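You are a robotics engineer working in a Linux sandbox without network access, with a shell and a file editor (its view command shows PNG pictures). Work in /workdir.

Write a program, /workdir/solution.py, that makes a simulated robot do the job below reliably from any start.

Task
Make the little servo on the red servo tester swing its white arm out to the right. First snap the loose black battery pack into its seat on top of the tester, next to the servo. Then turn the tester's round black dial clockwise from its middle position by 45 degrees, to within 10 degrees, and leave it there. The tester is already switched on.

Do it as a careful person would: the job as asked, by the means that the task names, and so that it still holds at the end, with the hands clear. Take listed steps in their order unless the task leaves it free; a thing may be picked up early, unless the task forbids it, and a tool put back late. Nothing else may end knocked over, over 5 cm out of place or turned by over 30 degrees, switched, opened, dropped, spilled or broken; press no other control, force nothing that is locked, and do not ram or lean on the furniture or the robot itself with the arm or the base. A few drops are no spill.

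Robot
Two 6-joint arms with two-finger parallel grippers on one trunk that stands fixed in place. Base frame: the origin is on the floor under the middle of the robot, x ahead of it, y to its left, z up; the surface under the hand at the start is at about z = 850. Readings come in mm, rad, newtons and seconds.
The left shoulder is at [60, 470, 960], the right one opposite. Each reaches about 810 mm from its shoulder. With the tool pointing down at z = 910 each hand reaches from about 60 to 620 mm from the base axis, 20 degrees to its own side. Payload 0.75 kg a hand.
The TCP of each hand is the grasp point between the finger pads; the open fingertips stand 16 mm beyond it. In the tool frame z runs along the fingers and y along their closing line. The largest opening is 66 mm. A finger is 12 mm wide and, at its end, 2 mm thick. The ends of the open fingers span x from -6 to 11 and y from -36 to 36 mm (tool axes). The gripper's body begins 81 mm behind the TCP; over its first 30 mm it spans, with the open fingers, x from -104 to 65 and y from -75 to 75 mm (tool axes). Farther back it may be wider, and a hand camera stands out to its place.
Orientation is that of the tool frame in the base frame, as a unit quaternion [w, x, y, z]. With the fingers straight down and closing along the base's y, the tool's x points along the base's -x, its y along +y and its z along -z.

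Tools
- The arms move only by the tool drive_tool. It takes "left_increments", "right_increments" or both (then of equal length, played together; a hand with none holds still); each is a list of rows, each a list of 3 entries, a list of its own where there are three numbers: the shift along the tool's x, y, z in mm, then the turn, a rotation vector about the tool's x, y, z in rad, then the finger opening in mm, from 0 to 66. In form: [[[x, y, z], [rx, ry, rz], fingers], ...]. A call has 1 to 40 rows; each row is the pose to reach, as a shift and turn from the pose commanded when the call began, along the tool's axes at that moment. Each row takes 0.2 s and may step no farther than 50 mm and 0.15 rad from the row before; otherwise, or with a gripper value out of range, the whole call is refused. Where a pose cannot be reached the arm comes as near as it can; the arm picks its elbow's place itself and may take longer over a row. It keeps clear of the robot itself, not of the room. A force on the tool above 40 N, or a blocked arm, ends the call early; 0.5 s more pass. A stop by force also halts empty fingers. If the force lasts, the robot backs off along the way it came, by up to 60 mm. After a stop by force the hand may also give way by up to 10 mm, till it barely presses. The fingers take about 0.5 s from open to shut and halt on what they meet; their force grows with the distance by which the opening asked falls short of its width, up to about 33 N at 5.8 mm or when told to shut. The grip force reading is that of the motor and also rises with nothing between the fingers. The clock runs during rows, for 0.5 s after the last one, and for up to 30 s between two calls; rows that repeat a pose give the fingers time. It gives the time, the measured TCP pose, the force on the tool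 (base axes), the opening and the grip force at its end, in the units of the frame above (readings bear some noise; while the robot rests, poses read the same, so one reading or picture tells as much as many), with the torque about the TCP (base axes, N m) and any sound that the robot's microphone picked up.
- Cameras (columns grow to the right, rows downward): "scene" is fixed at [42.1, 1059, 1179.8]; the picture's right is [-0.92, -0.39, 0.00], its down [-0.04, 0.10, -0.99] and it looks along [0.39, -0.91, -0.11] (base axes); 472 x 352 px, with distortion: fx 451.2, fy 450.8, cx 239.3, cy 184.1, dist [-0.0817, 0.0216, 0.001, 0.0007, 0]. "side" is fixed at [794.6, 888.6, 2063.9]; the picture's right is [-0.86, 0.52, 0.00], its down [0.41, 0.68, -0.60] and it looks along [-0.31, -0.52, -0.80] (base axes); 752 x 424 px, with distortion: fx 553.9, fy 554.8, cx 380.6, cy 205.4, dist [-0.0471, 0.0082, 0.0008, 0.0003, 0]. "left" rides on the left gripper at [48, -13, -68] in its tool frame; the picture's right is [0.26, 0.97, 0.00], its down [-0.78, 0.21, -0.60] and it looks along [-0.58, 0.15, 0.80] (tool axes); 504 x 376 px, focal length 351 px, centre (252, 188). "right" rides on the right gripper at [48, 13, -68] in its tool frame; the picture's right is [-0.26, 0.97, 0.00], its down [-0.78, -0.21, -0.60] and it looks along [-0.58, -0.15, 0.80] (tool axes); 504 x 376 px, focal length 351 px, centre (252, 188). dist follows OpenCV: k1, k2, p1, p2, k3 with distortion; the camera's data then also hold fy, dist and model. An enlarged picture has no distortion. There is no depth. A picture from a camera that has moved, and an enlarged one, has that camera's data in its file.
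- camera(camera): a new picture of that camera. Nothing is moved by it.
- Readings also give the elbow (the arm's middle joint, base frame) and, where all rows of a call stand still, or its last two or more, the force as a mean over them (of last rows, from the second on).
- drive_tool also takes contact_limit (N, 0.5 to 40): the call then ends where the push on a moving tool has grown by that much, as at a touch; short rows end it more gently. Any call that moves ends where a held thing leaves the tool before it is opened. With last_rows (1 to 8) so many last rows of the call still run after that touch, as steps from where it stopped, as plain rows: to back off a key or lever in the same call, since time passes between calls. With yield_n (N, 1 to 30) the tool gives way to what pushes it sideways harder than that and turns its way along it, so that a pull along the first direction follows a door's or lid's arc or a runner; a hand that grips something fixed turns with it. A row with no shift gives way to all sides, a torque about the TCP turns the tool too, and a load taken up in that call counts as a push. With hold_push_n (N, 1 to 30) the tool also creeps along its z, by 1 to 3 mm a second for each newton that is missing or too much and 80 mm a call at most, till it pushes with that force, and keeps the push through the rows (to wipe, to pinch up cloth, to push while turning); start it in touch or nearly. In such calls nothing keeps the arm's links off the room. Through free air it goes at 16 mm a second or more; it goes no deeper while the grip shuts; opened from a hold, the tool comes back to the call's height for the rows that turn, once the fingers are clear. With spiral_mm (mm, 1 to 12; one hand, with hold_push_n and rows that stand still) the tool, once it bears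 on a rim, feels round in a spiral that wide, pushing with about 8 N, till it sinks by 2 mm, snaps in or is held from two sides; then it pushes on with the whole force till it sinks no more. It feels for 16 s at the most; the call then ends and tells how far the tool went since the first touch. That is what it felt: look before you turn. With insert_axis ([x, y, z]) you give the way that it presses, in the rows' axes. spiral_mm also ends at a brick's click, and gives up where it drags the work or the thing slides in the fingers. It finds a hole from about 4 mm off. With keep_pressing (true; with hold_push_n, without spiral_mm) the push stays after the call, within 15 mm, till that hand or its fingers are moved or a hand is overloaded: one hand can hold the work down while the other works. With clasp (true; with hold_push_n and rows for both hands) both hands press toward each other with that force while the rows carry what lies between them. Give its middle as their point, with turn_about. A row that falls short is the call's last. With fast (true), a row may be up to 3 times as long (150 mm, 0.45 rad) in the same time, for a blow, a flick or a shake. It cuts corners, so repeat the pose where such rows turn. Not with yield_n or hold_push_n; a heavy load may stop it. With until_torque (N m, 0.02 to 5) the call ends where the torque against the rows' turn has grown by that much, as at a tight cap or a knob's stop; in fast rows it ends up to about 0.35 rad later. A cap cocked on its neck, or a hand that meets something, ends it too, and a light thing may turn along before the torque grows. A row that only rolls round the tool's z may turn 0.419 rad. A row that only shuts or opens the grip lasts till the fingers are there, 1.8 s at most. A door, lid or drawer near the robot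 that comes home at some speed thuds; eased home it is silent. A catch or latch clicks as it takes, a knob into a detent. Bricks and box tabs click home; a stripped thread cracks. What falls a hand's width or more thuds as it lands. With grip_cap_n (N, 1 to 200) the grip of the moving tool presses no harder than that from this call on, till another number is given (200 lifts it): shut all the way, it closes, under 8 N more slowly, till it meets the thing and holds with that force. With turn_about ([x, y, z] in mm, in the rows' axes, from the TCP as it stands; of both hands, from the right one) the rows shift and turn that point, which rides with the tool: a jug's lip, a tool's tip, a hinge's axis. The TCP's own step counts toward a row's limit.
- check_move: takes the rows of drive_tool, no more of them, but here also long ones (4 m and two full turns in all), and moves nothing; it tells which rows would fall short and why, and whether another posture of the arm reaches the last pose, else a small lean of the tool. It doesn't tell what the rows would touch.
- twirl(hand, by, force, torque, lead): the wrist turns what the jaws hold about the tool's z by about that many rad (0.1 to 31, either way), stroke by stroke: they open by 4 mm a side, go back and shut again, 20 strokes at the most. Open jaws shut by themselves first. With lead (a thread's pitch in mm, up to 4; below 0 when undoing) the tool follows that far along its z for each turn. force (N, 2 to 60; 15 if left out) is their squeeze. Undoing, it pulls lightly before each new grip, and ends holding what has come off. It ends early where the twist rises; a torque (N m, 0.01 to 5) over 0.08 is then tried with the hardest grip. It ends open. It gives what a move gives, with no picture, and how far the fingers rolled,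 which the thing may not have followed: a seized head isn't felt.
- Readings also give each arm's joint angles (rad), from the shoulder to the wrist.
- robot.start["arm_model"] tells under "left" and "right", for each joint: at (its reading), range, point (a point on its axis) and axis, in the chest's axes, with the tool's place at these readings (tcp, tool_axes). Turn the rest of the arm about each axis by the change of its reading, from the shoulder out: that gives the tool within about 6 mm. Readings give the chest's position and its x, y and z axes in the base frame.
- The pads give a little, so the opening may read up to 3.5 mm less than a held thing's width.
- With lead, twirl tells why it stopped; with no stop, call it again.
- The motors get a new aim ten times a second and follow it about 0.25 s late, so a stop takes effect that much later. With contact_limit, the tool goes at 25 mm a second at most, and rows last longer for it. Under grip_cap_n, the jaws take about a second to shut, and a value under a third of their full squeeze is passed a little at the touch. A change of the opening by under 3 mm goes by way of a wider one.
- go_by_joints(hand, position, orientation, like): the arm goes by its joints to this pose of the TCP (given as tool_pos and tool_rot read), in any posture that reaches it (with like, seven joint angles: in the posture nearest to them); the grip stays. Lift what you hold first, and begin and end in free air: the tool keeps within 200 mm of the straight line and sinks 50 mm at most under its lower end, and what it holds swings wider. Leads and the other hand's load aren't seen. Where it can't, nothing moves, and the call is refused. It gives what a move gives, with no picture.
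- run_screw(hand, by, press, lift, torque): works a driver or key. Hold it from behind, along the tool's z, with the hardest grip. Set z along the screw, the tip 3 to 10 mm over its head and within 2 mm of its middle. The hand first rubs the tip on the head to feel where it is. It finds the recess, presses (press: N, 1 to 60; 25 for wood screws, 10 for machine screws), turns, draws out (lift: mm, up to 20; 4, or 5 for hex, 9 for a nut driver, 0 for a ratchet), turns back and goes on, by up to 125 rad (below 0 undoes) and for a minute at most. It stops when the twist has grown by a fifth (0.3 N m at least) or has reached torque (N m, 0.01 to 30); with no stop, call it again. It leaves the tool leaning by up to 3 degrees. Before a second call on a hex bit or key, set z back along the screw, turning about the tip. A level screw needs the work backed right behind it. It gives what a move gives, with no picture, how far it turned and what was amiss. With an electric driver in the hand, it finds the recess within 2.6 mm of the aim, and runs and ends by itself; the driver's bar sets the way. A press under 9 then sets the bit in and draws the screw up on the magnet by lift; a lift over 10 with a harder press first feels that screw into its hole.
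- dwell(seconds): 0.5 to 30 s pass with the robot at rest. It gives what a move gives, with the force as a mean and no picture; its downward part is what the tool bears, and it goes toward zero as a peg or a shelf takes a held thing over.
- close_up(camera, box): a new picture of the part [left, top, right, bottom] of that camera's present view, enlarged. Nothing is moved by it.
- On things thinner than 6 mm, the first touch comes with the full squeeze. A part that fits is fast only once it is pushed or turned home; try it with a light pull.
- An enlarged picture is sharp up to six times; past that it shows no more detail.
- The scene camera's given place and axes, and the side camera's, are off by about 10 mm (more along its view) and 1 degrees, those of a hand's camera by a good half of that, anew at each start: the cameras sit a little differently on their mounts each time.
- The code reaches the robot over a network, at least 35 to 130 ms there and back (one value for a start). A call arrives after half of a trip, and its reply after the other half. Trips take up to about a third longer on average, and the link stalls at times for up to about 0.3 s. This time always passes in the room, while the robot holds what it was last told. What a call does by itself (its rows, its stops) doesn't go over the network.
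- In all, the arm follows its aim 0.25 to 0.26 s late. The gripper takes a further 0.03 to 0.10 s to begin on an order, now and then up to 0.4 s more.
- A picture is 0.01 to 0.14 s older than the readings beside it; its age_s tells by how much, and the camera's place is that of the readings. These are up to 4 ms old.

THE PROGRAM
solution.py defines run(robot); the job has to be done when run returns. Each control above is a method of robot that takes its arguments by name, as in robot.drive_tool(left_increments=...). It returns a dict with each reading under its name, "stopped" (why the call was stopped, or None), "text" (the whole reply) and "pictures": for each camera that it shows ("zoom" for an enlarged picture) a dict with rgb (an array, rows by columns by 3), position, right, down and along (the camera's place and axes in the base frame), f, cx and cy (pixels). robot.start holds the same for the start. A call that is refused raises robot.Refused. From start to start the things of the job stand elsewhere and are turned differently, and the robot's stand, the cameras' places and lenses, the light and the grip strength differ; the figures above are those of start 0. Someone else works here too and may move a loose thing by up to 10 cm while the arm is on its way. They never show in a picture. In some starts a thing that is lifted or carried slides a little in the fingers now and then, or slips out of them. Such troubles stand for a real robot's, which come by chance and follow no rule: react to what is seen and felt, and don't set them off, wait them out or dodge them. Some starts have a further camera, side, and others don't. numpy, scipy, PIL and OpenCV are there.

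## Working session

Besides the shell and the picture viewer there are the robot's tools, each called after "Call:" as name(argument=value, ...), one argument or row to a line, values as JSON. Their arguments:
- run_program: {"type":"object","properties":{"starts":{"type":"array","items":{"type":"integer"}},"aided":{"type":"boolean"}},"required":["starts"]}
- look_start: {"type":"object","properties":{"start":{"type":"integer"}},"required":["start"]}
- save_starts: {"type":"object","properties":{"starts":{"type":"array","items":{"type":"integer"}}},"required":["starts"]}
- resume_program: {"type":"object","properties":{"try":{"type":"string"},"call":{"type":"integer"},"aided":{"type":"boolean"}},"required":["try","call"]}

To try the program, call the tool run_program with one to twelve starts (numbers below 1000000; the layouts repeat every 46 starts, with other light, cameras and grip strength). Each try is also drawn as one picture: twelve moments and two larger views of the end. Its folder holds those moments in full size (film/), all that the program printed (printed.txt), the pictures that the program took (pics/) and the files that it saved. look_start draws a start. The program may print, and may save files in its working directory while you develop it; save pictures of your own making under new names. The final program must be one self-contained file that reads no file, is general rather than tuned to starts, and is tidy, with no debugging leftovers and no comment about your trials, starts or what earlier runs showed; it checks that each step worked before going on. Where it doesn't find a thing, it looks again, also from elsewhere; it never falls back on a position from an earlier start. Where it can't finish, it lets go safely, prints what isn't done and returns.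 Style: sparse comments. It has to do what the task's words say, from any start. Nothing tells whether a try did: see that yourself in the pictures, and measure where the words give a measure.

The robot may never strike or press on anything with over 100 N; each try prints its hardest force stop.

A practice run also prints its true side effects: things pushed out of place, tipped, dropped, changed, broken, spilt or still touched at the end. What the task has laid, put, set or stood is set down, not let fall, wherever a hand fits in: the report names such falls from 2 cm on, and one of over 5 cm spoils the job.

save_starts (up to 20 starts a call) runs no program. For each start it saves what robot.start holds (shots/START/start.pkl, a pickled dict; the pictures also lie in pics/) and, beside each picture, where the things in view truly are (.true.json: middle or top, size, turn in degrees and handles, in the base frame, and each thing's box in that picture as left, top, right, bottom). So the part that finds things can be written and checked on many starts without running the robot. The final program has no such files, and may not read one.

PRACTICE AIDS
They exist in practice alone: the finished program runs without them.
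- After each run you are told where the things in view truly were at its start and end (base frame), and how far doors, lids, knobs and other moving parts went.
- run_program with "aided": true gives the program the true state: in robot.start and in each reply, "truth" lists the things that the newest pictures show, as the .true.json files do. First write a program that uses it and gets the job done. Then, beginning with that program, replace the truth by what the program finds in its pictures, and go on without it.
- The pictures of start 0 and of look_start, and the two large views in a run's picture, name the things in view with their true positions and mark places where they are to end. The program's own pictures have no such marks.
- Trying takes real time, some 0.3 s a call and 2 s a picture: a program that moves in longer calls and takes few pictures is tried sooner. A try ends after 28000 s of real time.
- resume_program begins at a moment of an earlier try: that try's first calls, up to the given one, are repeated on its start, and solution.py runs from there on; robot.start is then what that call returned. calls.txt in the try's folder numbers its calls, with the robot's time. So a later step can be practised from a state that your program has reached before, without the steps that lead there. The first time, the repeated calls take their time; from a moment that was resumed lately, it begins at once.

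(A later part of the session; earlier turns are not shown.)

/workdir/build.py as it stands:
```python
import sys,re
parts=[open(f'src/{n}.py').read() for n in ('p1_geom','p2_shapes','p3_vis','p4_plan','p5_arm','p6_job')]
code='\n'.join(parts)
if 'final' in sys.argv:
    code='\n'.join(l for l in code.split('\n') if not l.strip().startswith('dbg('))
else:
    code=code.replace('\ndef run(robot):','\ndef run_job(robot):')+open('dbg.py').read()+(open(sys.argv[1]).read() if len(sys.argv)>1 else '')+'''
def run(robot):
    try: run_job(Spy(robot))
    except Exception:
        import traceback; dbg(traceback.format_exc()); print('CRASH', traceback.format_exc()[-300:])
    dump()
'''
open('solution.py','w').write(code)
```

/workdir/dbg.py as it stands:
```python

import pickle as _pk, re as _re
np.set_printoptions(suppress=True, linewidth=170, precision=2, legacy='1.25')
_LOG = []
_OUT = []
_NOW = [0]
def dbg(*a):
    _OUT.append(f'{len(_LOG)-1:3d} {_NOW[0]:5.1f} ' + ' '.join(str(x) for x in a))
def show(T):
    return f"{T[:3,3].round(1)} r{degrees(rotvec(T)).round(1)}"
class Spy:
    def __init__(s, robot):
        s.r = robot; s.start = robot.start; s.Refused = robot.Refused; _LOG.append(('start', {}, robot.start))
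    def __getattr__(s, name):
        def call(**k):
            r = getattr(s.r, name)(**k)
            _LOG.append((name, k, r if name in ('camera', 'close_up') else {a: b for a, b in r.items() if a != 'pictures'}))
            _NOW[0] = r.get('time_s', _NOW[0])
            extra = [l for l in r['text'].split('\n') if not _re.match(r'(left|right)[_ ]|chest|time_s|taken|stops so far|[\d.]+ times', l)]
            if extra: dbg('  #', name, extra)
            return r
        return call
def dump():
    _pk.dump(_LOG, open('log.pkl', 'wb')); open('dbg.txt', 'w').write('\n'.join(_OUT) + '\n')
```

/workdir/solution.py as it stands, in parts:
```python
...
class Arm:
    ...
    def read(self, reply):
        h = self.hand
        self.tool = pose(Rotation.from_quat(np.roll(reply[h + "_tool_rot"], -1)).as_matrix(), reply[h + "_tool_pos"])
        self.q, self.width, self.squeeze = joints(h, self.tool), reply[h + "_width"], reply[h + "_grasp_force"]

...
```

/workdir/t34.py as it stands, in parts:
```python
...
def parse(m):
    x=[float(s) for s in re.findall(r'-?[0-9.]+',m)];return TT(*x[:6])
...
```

Call:
run_program(
  starts=[357,49,52,54,55,57,60,62],
)

```text
start 357: the program ran to its end; ended at 299 s after 141 calls; force stops 0; side effects: none; picture: runs/031_start357/film.png
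truly, at the start (base frame, mm): servo tester middle [644.0, 176.0, 884.0], turned 90.0 degrees; servo angle dial middle [668.0, 138.0, 889.0], turned to -0.0 degrees (shut -90.0, open 90.0); jumper wire middle [506.0, 278.0, 852.0], turned 50.0 degrees; battery pack middle [450.0, 0.0, 865.0], turned -90.0 degrees; servo horn middle [610.0, 148.0, 921.0], turned to -0.0 degrees (shut -92.0, open 92.0); practice board middle [570.0, 340.0, 858.0], turned -86.0 degrees; sweep button middle [672.0, 218.0, 883.0], slid to -0.0 (shut 0.0, open 3.0); flux brush middle [538.0, 475.0, 866.0], turned -32.0 degrees; servo tester switch middle [672.0, 182.0, 882.0], turned to 12.0 degrees (shut -12.0, open 12.0); three-way terminal block middle [628.0, 365.0, 857.0], turned -62.0 degrees; alcohol dispenser dish middle [550.0, 550.0, 950.0], slid to -0.0 (shut 0.0, open 7.0); alcohol dispenser middle [550.0, 550.0, 894.0], turned -90.0 degrees
truly, at the end (base frame, mm): servo tester middle [611.0, 166.0, 884.0], turned 111.0 degrees; servo angle dial middle [647.0, 139.0, 889.0], turned to 48.4 degrees (shut -90.0, open 90.0); alcohol dispenser dish middle [550.0, 550.0, 950.0], slid to -0.0 (shut 0.0, open 7.0); flux brush middle [538.0, 475.0, 866.0], turned -32.0 degrees; alcohol dispenser middle [550.0, 550.0, 894.0], turned -90.0 degrees; jumper wire middle [506.0, 278.0, 852.0], turned 50.0 degrees; jumper wire middle [569.0, 429.0, 852.0], turned -15.0 degrees; practice board middle [570.0, 340.0, 858.0], turned -86.0 degrees; three-way terminal block middle [628.0, 365.0, 857.0], turned -62.0 degrees
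truly, parts that move: servo angle dial turns from -90 (shut) to 90 (open) degrees: -0 at the start, -1.2 to 48.4 on the way, 48.4 at the end; servo horn turns from -92 (shut) to 92 (open) degrees: -0 at the start, -0.9 to 48 on the way, 48 at the end; sweep button slides from 0 (shut) to 3 (open) mm: -0 at the start, -0 to -0 on the way, -0 at the end; servo tester switch turns from -12 (shut) to 12 (open) degrees: 12 at the start, 12 to 12 on the way, 12 at the end; alcohol dispenser dish slides from 0 (shut) to 7 (open) mm: -0 at the start, -0 to -0 on the way, -0 at the end; gears drawer slides from 0 (shut) to 118 (open) mm: 0 at the start, 0 to 0 on the way, 0 at the end; terminals drawer slides from 0 (shut) to 118 (open) mm: 0 at the start, 0 to 0 on the way, 0 at the end; fifth-lowest-row third-from-left drawer slides from 0 (shut) to 118 (open) mm: 0 at the start, 0 to 0 on the way, 0 at the end
Done.

start 49: the program ran to its end; ended at 139 s after 61 calls; force stops 0; side effects: none; picture: runs/031_start49/film.png
truly, at the start (base frame, mm): servo tester middle [485.0, -88.0, 884.0], turned 161.0 degrees; servo angle dial middle [529.0, -78.0, 889.0], turned to -0.0 degrees (shut -90.0, open 90.0); battery pack middle [450.0, -250.0, 865.0], turned -90.0 degrees; servo horn middle [501.0, -129.0, 921.0], turned to -0.0 degrees (shut -92.0, open 92.0); sweep button middle [454.0, -48.0, 883.0], slid to -0.0 (shut 0.0, open 3.0); servo tester switch middle [488.0, -60.0, 882.0], turned to 12.0 degrees (shut -12.0, open 12.0); jumper wire middle [506.0, 28.0, 852.0], turned 50.0 degrees; jumper wire middle [528.0, 152.0, 852.0], turned -55.0 degrees; practice board middle [570.0, 90.0, 858.0], turned -86.0 degrees; flux brush middle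 [538.0, 225.0, 866.0], turned -32.0 degrees; jumper wire middle [569.0, 179.0, 852.0], turned -15.0 degrees; alcohol dispenser dish middle [550.0, 300.0, 950.0], slid to -0.0 (shut 0.0, open 7.0); three-way terminal block middle [628.0, 115.0, 857.0], turned -62.0 degrees; alcohol dispenser middle [550.0, 300.0, 894.0], turned -90.0 degrees
truly, at the end (base frame, mm): servo tester middle [484.0, -89.0, 884.0], turned 161.0 degrees; servo angle dial middle [528.0, -78.0, 889.0], turned to 45.4 degrees (shut -90.0, open 90.0); alcohol dispenser dish middle [550.0, 300.0, 950.0], slid to -0.0 (shut 0.0, open 7.0); vise crank middle [540.0, 533.0, 886.0], turned to 0.0 degrees (shut 0.0, open 3960.0); printed block middle [555.0, 422.0, 863.0], turned -66.0 degrees; alcohol dispenser middle [550.0, 300.0, 894.0], turned -90.0 degrees; scrap cup middle [550.0, 670.0, 880.0], turned -90.0 degrees; flux brush middle [538.0, 225.0, 866.0], turned -32.0 degrees; servo horn middle [496.0, -126.0, 921.0], turned to 45.2 degrees (shut -92.0, open 92.0)
truly, parts that move: servo angle dial turns from -90 (shut) to 90 (open) degrees: -0 at the start, -0 to 45.4 on the way, 45.4 at the end; servo horn turns from -92 (shut) to 92 (open) degrees: -0 at the start, -0 to 45.2 on the way, 45.2 at the end; sweep button slides from 0 (shut) to 3 (open) mm: -0 at the start, -0 to -0 on the way, -0 at the end; servo tester switch turns from -12 (shut) to 12 (open) degrees: 12 at the start, 12 to 12 on the way, 12 at the end; alcohol dispenser dish slides from 0 (shut) to 7 (open) mm: -0 at the start, -0 to -0 on the way, -0 at the end; vise crank turns from 0 (shut) to 3960 (open) degrees: 0 at the start, 0 to 0 on the way, 0 at the end
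Done.

start 52: the program ran to its end; ended at 128 s after 61 calls; force stops 0; side effects: none; picture: runs/031_start52/film.png
truly, at the start (base frame, mm): servo tester middle [542.0, 4.0, 884.0], turned -76.0 degrees; servo angle dial middle [510.0, 35.0, 889.0], turned to -0.0 degrees (shut -90.0, open 90.0); battery pack middle [500.0, -150.0, 865.0], turned -90.0 degrees; vise crank middle [590.0, 633.0, 886.0], turned to 0.0 degrees (shut 0.0, open 3960.0); sweep button middle [525.0, -43.0, 883.0], slid to -0.0 (shut 0.0, open 3.0); scrap cup middle [600.0, 770.0, 880.0], turned -90.0 degrees; servo tester switch middle [516.0, -9.0, 882.0], turned to 12.0 degrees (shut -12.0, open 12.0); servo horn middle [568.0, 39.0, 921.0], turned to -0.0 degrees (shut -92.0, open 92.0); printed block middle [605.0, 522.0, 863.0], turned -66.0 degrees; vise jaw middle [680.0, 635.0, 885.0], slid to 0.0 (shut 0.0, open 44.0); tare key middle [588.0, 953.0, 869.0], slid to -0.0 (shut 0.0, open 2.0); small vise middle [695.0, 635.0, 876.0], turned -90.0 degrees; alcohol dispenser dish middle [600.0, 400.0, 950.0], slid to -0.0 (shut 0.0, open 7.0); parts dish middle [695.0, 850.0, 867.0], turned -90.0 degrees; jumper wire middle [556.0, 128.0, 852.0], turned 50.0 degrees; alcohol dispenser middle [600.0, 400.0, 894.0], turned -90.0 degrees
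truly, at the end (base frame, mm): servo tester middle [543.0, 6.0, 884.0], turned -79.0 degrees; servo angle dial middle [511.0, 38.0, 889.0], turned to 43.5 degrees (shut -90.0, open 90.0); alcohol dispenser dish middle [600.0, 400.0, 950.0], slid to -0.0 (shut 0.0, open 7.0); alcohol dispenser middle [600.0, 400.0, 894.0], turned -90.0 degrees; flux brush middle [588.0, 325.0, 866.0], turned -32.0 degrees; printed block middle [605.0, 522.0, 863.0], turned -66.0 degrees; vise crank middle [590.0, 633.0, 886.0], turned to 0.0 degrees (shut 0.0, open 3960.0)
truly, parts that move: servo angle dial turns from -90 (shut) to 90 (open) degrees: -0 at the start, -0.1 to 43.6 on the way, 43.5 at the end; vise crank turns from 0 (shut) to 3960 (open) degrees: 0 at the start, 0 to 0 on the way, 0 at the end; sweep button slides from 0 (shut) to 3 (open) mm: -0 at the start, -0 to -0 on the way, -0 at the end; servo tester switch turns from -12 (shut) to 12 (open) degrees: 12 at the start, 12 to 12 on the way, 12 at the end; servo horn turns from -92 (shut) to 92 (open) degrees: -0 at the start, -0 to 43 on the way, 43 at the end; vise jaw slides from 0 (shut) to 44 (open) mm: 0 at the start, 0 to 0 on the way, 0 at the end; tare key slides from 0 (shut) to 2 (open) mm: -0 at the start, -0 to -0 on the way, -0 at the end; alcohol dispenser dish slides from 0 (shut) to 7 (open) mm: -0 at the start, -0 to -0 on the way, -0 at the end
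Done.

start 54: the program ran to its end; ended at 173 s after 79 calls; force stops 0; side effects: none; picture: runs/031_start54/film.png
truly, at the start (base frame, mm): servo tester middle [589.0, -73.0, 884.0], turned 4.0 degrees; servo angle dial middle [553.0, -100.0, 889.0], turned to -0.0 degrees (shut -90.0, open 90.0); battery pack middle [450.0, -250.0, 865.0], turned -90.0 degrees; jumper wire middle [506.0, 28.0, 852.0], turned 50.0 degrees; servo horn middle [559.0, -42.0, 921.0], turned to -0.0 degrees (shut -92.0, open 92.0); jumper wire middle [528.0, 152.0, 852.0], turned -55.0 degrees; practice board middle [570.0, 90.0, 858.0], turned -86.0 degrees; servo tester switch middle [597.0, -100.0, 882.0], turned to 12.0 degrees (shut -12.0, open 12.0); flux brush middle [538.0, 225.0, 866.0], turned -32.0 degrees; jumper wire middle [569.0, 179.0, 852.0], turned -15.0 degrees; sweep button middle [633.0, -98.0, 883.0], slid to -0.0 (shut 0.0, open 3.0); alcohol dispenser dish middle [550.0, 300.0, 950.0], slid to -0.0 (shut 0.0, open 7.0); three-way terminal block middle [628.0, 115.0, 857.0], turned -62.0 degrees; alcohol dispenser middle [550.0, 300.0, 894.0], turned -90.0 degrees
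truly, at the end (base frame, mm): servo tester middle [561.0, -93.0, 884.0], turned -17.0 degrees; servo angle dial middle [517.0, -105.0, 889.0], turned to 45.9 degrees (shut -90.0, open 90.0); alcohol dispenser dish middle [550.0, 300.0, 950.0], slid to -0.0 (shut 0.0, open 7.0); vise crank middle [540.0, 533.0, 886.0], turned to 0.0 degrees (shut 0.0, open 3960.0); printed block middle [555.0, 422.0, 863.0], turned -66.0 degrees; alcohol dispenser middle [550.0, 300.0, 894.0], turned -90.0 degrees; scrap cup middle [550.0, 670.0, 880.0], turned -90.0 degrees; vise jaw middle [630.0, 535.0, 885.0], slid to 0.0 (shut 0.0, open 44.0); flux brush middle [538.0, 225.0, 866.0], turned -32.0 degrees
truly, parts that move: servo angle dial turns from -90 (shut) to 90 (open) degrees: -0 at the start, -0 to 46.1 on the way, 45.9 at the end; servo horn turns from -92 (shut) to 92 (open) degrees: -0 at the start, -0 to 45.8 on the way, 45.8 at the end; servo tester switch turns from -12 (shut) to 12 (open) degrees: 12 at the start, 12 to 12 on the way, 12 at the end; sweep button slides from 0 (shut) to 3 (open) mm: -0 at the start, -0 to -0 on the way, -0 at the end; alcohol dispenser dish slides from 0 (shut) to 7 (open) mm: -0 at the start, -0 to -0 on the way, -0 at the end; vise crank turns from 0 (shut) to 3960 (open) degrees: 0 at the start, 0 to 0 on the way, 0 at the end; vise jaw slides from 0 (shut) to 44 (open) mm: 0 at the start, 0 to 0 on the way, 0 at the end
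Done.

start 55: the program ran to its end; ended at 244 s after 112 calls; force stops 0; side effects: none; picture: runs/031_start55/film.png
truly, at the start (base frame, mm): servo tester middle [600.0, 101.0, 884.0], turned -14.0 degrees; servo angle dial middle [557.0, 87.0, 889.0], turned to -0.0 degrees (shut -90.0, open 90.0); jumper wire middle [506.0, 178.0, 852.0], turned 50.0 degrees; battery pack middle [450.0, -100.0, 865.0], turned -90.0 degrees; servo horn middle [581.0, 140.0, 921.0], turned to -0.0 degrees (shut -92.0, open 92.0); jumper wire middle [529.0, 301.0, 852.0], turned -55.0 degrees; practice board middle [570.0, 240.0, 858.0], turned -86.0 degrees; flux brush middle [538.0, 375.0, 866.0], turned -32.0 degrees; alcohol dispenser dish middle [550.0, 450.0, 950.0], slid to -0.0 (shut 0.0, open 7.0); jumper wire middle [569.0, 329.0, 852.0], turned -15.0 degrees; servo tester switch middle [599.0, 72.0, 882.0], turned to 12.0 degrees (shut -12.0, open 12.0); alcohol dispenser middle [550.0, 450.0, 894.0], turned -90.0 degrees; three-way terminal block middle [628.0, 265.0, 857.0], turned -62.0 degrees; sweep button middle [634.0, 63.0, 883.0], slid to -0.0 (shut 0.0, open 3.0); tied wire coil middle [695.0, 368.0, 855.0], turned -50.0 degrees; soldering iron cord middle [722.0, 370.0, 859.0]
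truly, at the end (base frame, mm): servo tester middle [582.0, 100.0, 884.0], turned -15.0 degrees; servo angle dial middle [539.0, 86.0, 889.0], turned to 48.4 degrees (shut -90.0, open 90.0); alcohol dispenser dish middle [550.0, 450.0, 950.0], slid to -0.0 (shut 0.0, open 7.0); alcohol dispenser middle [550.0, 450.0, 894.0], turned -90.0 degrees; flux brush middle [538.0, 375.0, 866.0], turned -32.0 degrees; jumper wire middle [529.0, 301.0, 852.0], turned -55.0 degrees; vise crank middle [540.0, 683.0, 886.0], turned to 0.0 degrees (shut 0.0, open 3960.0); practice board middle [570.0, 240.0, 858.0], turned -86.0 degrees
truly, parts that move: servo angle dial turns from -90 (shut) to 90 (open) degrees: -0 at the start, -0 to 48.4 on the way, 48.4 at the end; servo horn turns from -92 (shut) to 92 (open) degrees: -0 at the start, -0 to 48.1 on the way, 48.1 at the end; alcohol dispenser dish slides from 0 (shut) to 7 (open) mm: -0 at the start, -0 to -0 on the way, -0 at the end; servo tester switch turns from -12 (shut) to 12 (open) degrees: 12 at the start, 12 to 12 on the way, 12 at the end; sweep button slides from 0 (shut) to 3 (open) mm: -0 at the start, -0 to -0 on the way, -0 at the end; vise crank turns from 0 (shut) to 3960 (open) degrees: 0 at the start, 0 to 0 on the way, 0 at the end
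Done.

start 57: the program ran to its end; ended at 199 s after 93 calls; force stops 1, the hardest at 40 N; side effects: none; picture: runs/031_start57/film.png
truly, at the start (base frame, mm): servo tester middle [639.0, 182.0, 884.0], turned 174.0 degrees; servo angle dial middle [679.0, 202.0, 889.0], turned to -0.0 degrees (shut -90.0, open 90.0); battery pack middle [450.0, 100.0, 865.0], turned -90.0 degrees; jumper wire middle [506.0, 378.0, 852.0], turned 50.0 degrees; sweep button middle [600.0, 214.0, 883.0], slid to -0.0 (shut 0.0, open 3.0); servo tester switch middle [636.0, 210.0, 882.0], turned to 12.0 degrees (shut -12.0, open 12.0); servo horn middle [663.0, 146.0, 921.0], turned to -0.0 degrees (shut -92.0, open 92.0); practice board middle [570.0, 440.0, 858.0], turned -86.0 degrees
truly, at the end (base frame, mm): servo tester middle [638.0, 182.0, 884.0], turned 174.0 degrees; servo angle dial middle [678.0, 202.0, 889.0], turned to 46.1 degrees (shut -90.0, open 90.0); jumper wire middle [506.0, 378.0, 852.0], turned 50.0 degrees; alcohol dispenser dish middle [550.0, 650.0, 950.0], slid to -0.0 (shut 0.0, open 7.0); flux brush middle [538.0, 575.0, 866.0], turned -32.0 degrees; practice board middle [570.0, 440.0, 858.0], turned -86.0 degrees; alcohol dispenser middle [550.0, 650.0, 894.0], turned -90.0 degrees; three-way terminal block middle [628.0, 465.0, 857.0], turned -62.0 degrees
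truly, parts that move: servo angle dial turns from -90 (shut) to 90 (open) degrees: -0 at the start, -0.1 to 46.2 on the way, 46.1 at the end; sweep button slides from 0 (shut) to 3 (open) mm: -0 at the start, -0 to -0 on the way, -0 at the end; servo tester switch turns from -12 (shut) to 12 (open) degrees: 12 at the start, 12 to 12 on the way, 12 at the end; servo horn turns from -92 (shut) to 92 (open) degrees: -0 at the start, -0 to 46.2 on the way, 46.2 at the end; fifth-lowest-row fourth-from-left drawer slides from 0 (shut) to 118 (open) mm: 0 at the start, 0 to 0 on the way, 0 at the end; fourth-lowest-row far-left drawer slides from 0 (shut) to 118 (open) mm: 0 at the start, 0 to 0 on the way, 0 at the end; third-lowest-row far-left drawer slides from 0 (shut) to 118 (open) mm: 0 at the start, 0 to 0 on the way, 0 at the end; fifth-lowest-row far-left drawer slides from 0 (shut) to 118 (open) mm: 0 at the start, 0 to 0 on the way, 0 at the end
Done.

start 60: the program ran to its end; ended at 302 s after 153 calls; force stops 0; side effects: none; picture: runs/031_start60/film.png
truly, at the start (base frame, mm): servo tester middle [636.0, -94.0, 884.0], turned -106.0 degrees; servo angle dial middle [624.0, -51.0, 889.0], turned to -0.0 degrees (shut -90.0, open 90.0); battery pack middle [450.0, -250.0, 865.0], turned -90.0 degrees; jumper wire middle [506.0, 28.0, 852.0], turned 50.0 degrees; jumper wire middle [529.0, 151.0, 852.0], turned -55.0 degrees; flux brush middle [538.0, 225.0, 866.0], turned -32.0 degrees; alcohol dispenser dish middle [550.0, 300.0, 950.0], slid to -0.0 (shut 0.0, open 7.0); practice board middle [570.0, 90.0, 858.0], turned -86.0 degrees; jumper wire middle [569.0, 179.0, 852.0], turned -15.0 degrees; alcohol dispenser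 middle [550.0, 300.0, 894.0], turned -90.0 degrees; sweep button middle [597.0, -127.0, 883.0], slid to -0.0 (shut 0.0, open 3.0); three-way terminal block middle [628.0, 115.0, 857.0], turned -62.0 degrees; servo tester switch middle [608.0, -92.0, 882.0], turned to 12.0 degrees (shut -12.0, open 12.0)
truly, at the end (base frame, mm): servo tester middle [633.0, -91.0, 884.0], turned -113.0 degrees; servo angle dial middle [626.0, -47.0, 889.0], turned to 46.8 degrees (shut -90.0, open 90.0); alcohol dispenser dish middle [550.0, 300.0, 950.0], slid to -0.0 (shut 0.0, open 7.0); vise crank middle [540.0, 533.0, 886.0], turned to 0.0 degrees (shut 0.0, open 3960.0); printed block middle [555.0, 422.0, 863.0], turned -66.0 degrees; alcohol dispenser middle [550.0, 300.0, 894.0], turned -90.0 degrees; scrap cup middle [550.0, 670.0, 880.0], turned -90.0 degrees; vise jaw middle [630.0, 535.0, 885.0], slid to 0.0 (shut 0.0, open 44.0); flux brush middle [538.0, 225.0, 866.0], turned -32.0 degrees
truly, parts that move: servo angle dial turns from -90 (shut) to 90 (open) degrees: -0 at the start, -0.2 to 47.2 on the way, 46.8 at the end; alcohol dispenser dish slides from 0 (shut) to 7 (open) mm: -0 at the start, -0 to -0 on the way, -0 at the end; sweep button slides from 0 (shut) to 3 (open) mm: -0 at the start, -0 to -0 on the way, -0 at the end; servo tester switch turns from -12 (shut) to 12 (open) degrees: 12 at the start, 12 to 12 on the way, 12 at the end; vise crank turns from 0 (shut) to 3960 (open) degrees: 0 at the start, 0 to 0 on the way, 0 at the end; vise jaw slides from 0 (shut) to 44 (open) mm: 0 at the start, 0 to 0 on the way, 0 at the end; servo horn turns from -92 (shut) to 92 (open) degrees: -0 at the start, -0 to 47 on the way, 47 at the end; second-lowest-row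 far-left drawer slides from 0 (shut) to 118 (open) mm: 0 at the start, 0 to 0 on the way, 0 at the end
Setback: the pack slipped out of the fingers
Done.

start 62: the program ran to its end; ended at 446 s after 222 calls; force stops 0; side effects: none; picture: runs/031_start62/film.png
truly, at the start (base frame, mm): servo tester middle [532.0, 6.0, 884.0], turned 122.0 degrees; servo angle dial middle [572.0, -14.0, 889.0], turned to -0.0 degrees (shut -90.0, open 90.0); vise crank middle [540.0, 633.0, 886.0], turned to 0.0 degrees (shut 0.0, open 3960.0); battery pack middle [450.0, -150.0, 865.0], turned -90.0 degrees; scrap cup middle [550.0, 770.0, 880.0], turned -90.0 degrees; servo horn middle [518.0, -36.0, 921.0], turned to -0.0 degrees (shut -92.0, open 92.0); printed block middle [555.0, 522.0, 863.0], turned -66.0 degrees; vise jaw middle [630.0, 635.0, 885.0], slid to 0.0 (shut 0.0, open 44.0); small vise middle [645.0, 635.0, 876.0], turned -90.0 degrees; alcohol dispenser dish middle [550.0, 400.0, 950.0], slid to -0.0 (shut 0.0, open 7.0); sweep button middle [534.0, 56.0, 883.0], slid to -0.0 (shut 0.0, open 3.0); servo tester switch middle [553.0, 26.0, 882.0], turned to 12.0 degrees (shut -12.0, open 12.0); parts dish middle [645.0, 850.0, 867.0], turned -90.0 degrees; alcohol dispenser middle [550.0, 400.0, 894.0], turned -90.0 degrees; potentiometer middle [696.0, 723.0, 861.0], turned 40.0 degrees; jumper wire middle [506.0, 128.0, 852.0], turned 50.0 degrees
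truly, at the end (base frame, mm): servo tester middle [522.0, 12.0, 884.0], turned 122.0 degrees; servo angle dial middle [562.0, -7.0, 889.0], turned to 46.8 degrees (shut -90.0, open 90.0); alcohol dispenser dish middle [550.0, 400.0, 950.0], slid to -0.0 (shut 0.0, open 7.0); alcohol dispenser middle [550.0, 400.0, 894.0], turned -90.0 degrees; printed block middle [555.0, 522.0, 863.0], turned -66.0 degrees; flux brush middle [538.0, 325.0, 866.0], turned -32.0 degrees; vise crank middle [540.0, 633.0, 886.0], turned to 0.0 degrees (shut 0.0, open 3960.0); jumper wire middle [529.0, 251.0, 852.0], turned -55.0 degrees; jumper wire middle [569.0, 279.0, 852.0], turned -15.0 degrees
truly, parts that move: servo angle dial turns from -90 (shut) to 90 (open) degrees: -0 at the start, -0.6 to 46.9 on the way, 46.8 at the end; vise crank turns from 0 (shut) to 3960 (open) degrees: 0 at the start, 0 to 0 on the way, 0 at the end; servo horn turns from -92 (shut) to 92 (open) degrees: -0 at the start, -0.4 to 46.9 on the way, 46.9 at the end; vise jaw slides from 0 (shut) to 44 (open) mm: 0 at the start, 0 to 0 on the way, 0 at the end; alcohol dispenser dish slides from 0 (shut) to 7 (open) mm: -0 at the start, -0 to -0 on the way, -0 at the end; sweep button slides from 0 (shut) to 3 (open) mm: -0 at the start, -0 to -0 on the way, -0 at the end; servo tester switch turns from -12 (shut) to 12 (open) degrees: 12 at the start, 12 to 12 on the way, 12 at the end; temperature dial turns from -120 (shut) to 120 (open) degrees: -60 at the start, -60 to -60 on the way, -60 at the end
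Setback: the pack slipped out of the fingers
Setback: a pose is out of the right arm's reach
Setback: the pack slipped out of the fingers
Done.
```

```bash
cd /workdir && python3 build.py final && grep -n "dbg\|show(" solution.py; awk 'length>120' solution.py | wc -l; wc solution.py; python3 -c "import ast;ast.parse(open('solution.py').read())"; grep -n "open(\|pickle\|np.save\|imwrite" solution.py
```

```text
0
 1545  9684 75244 solution.py
```

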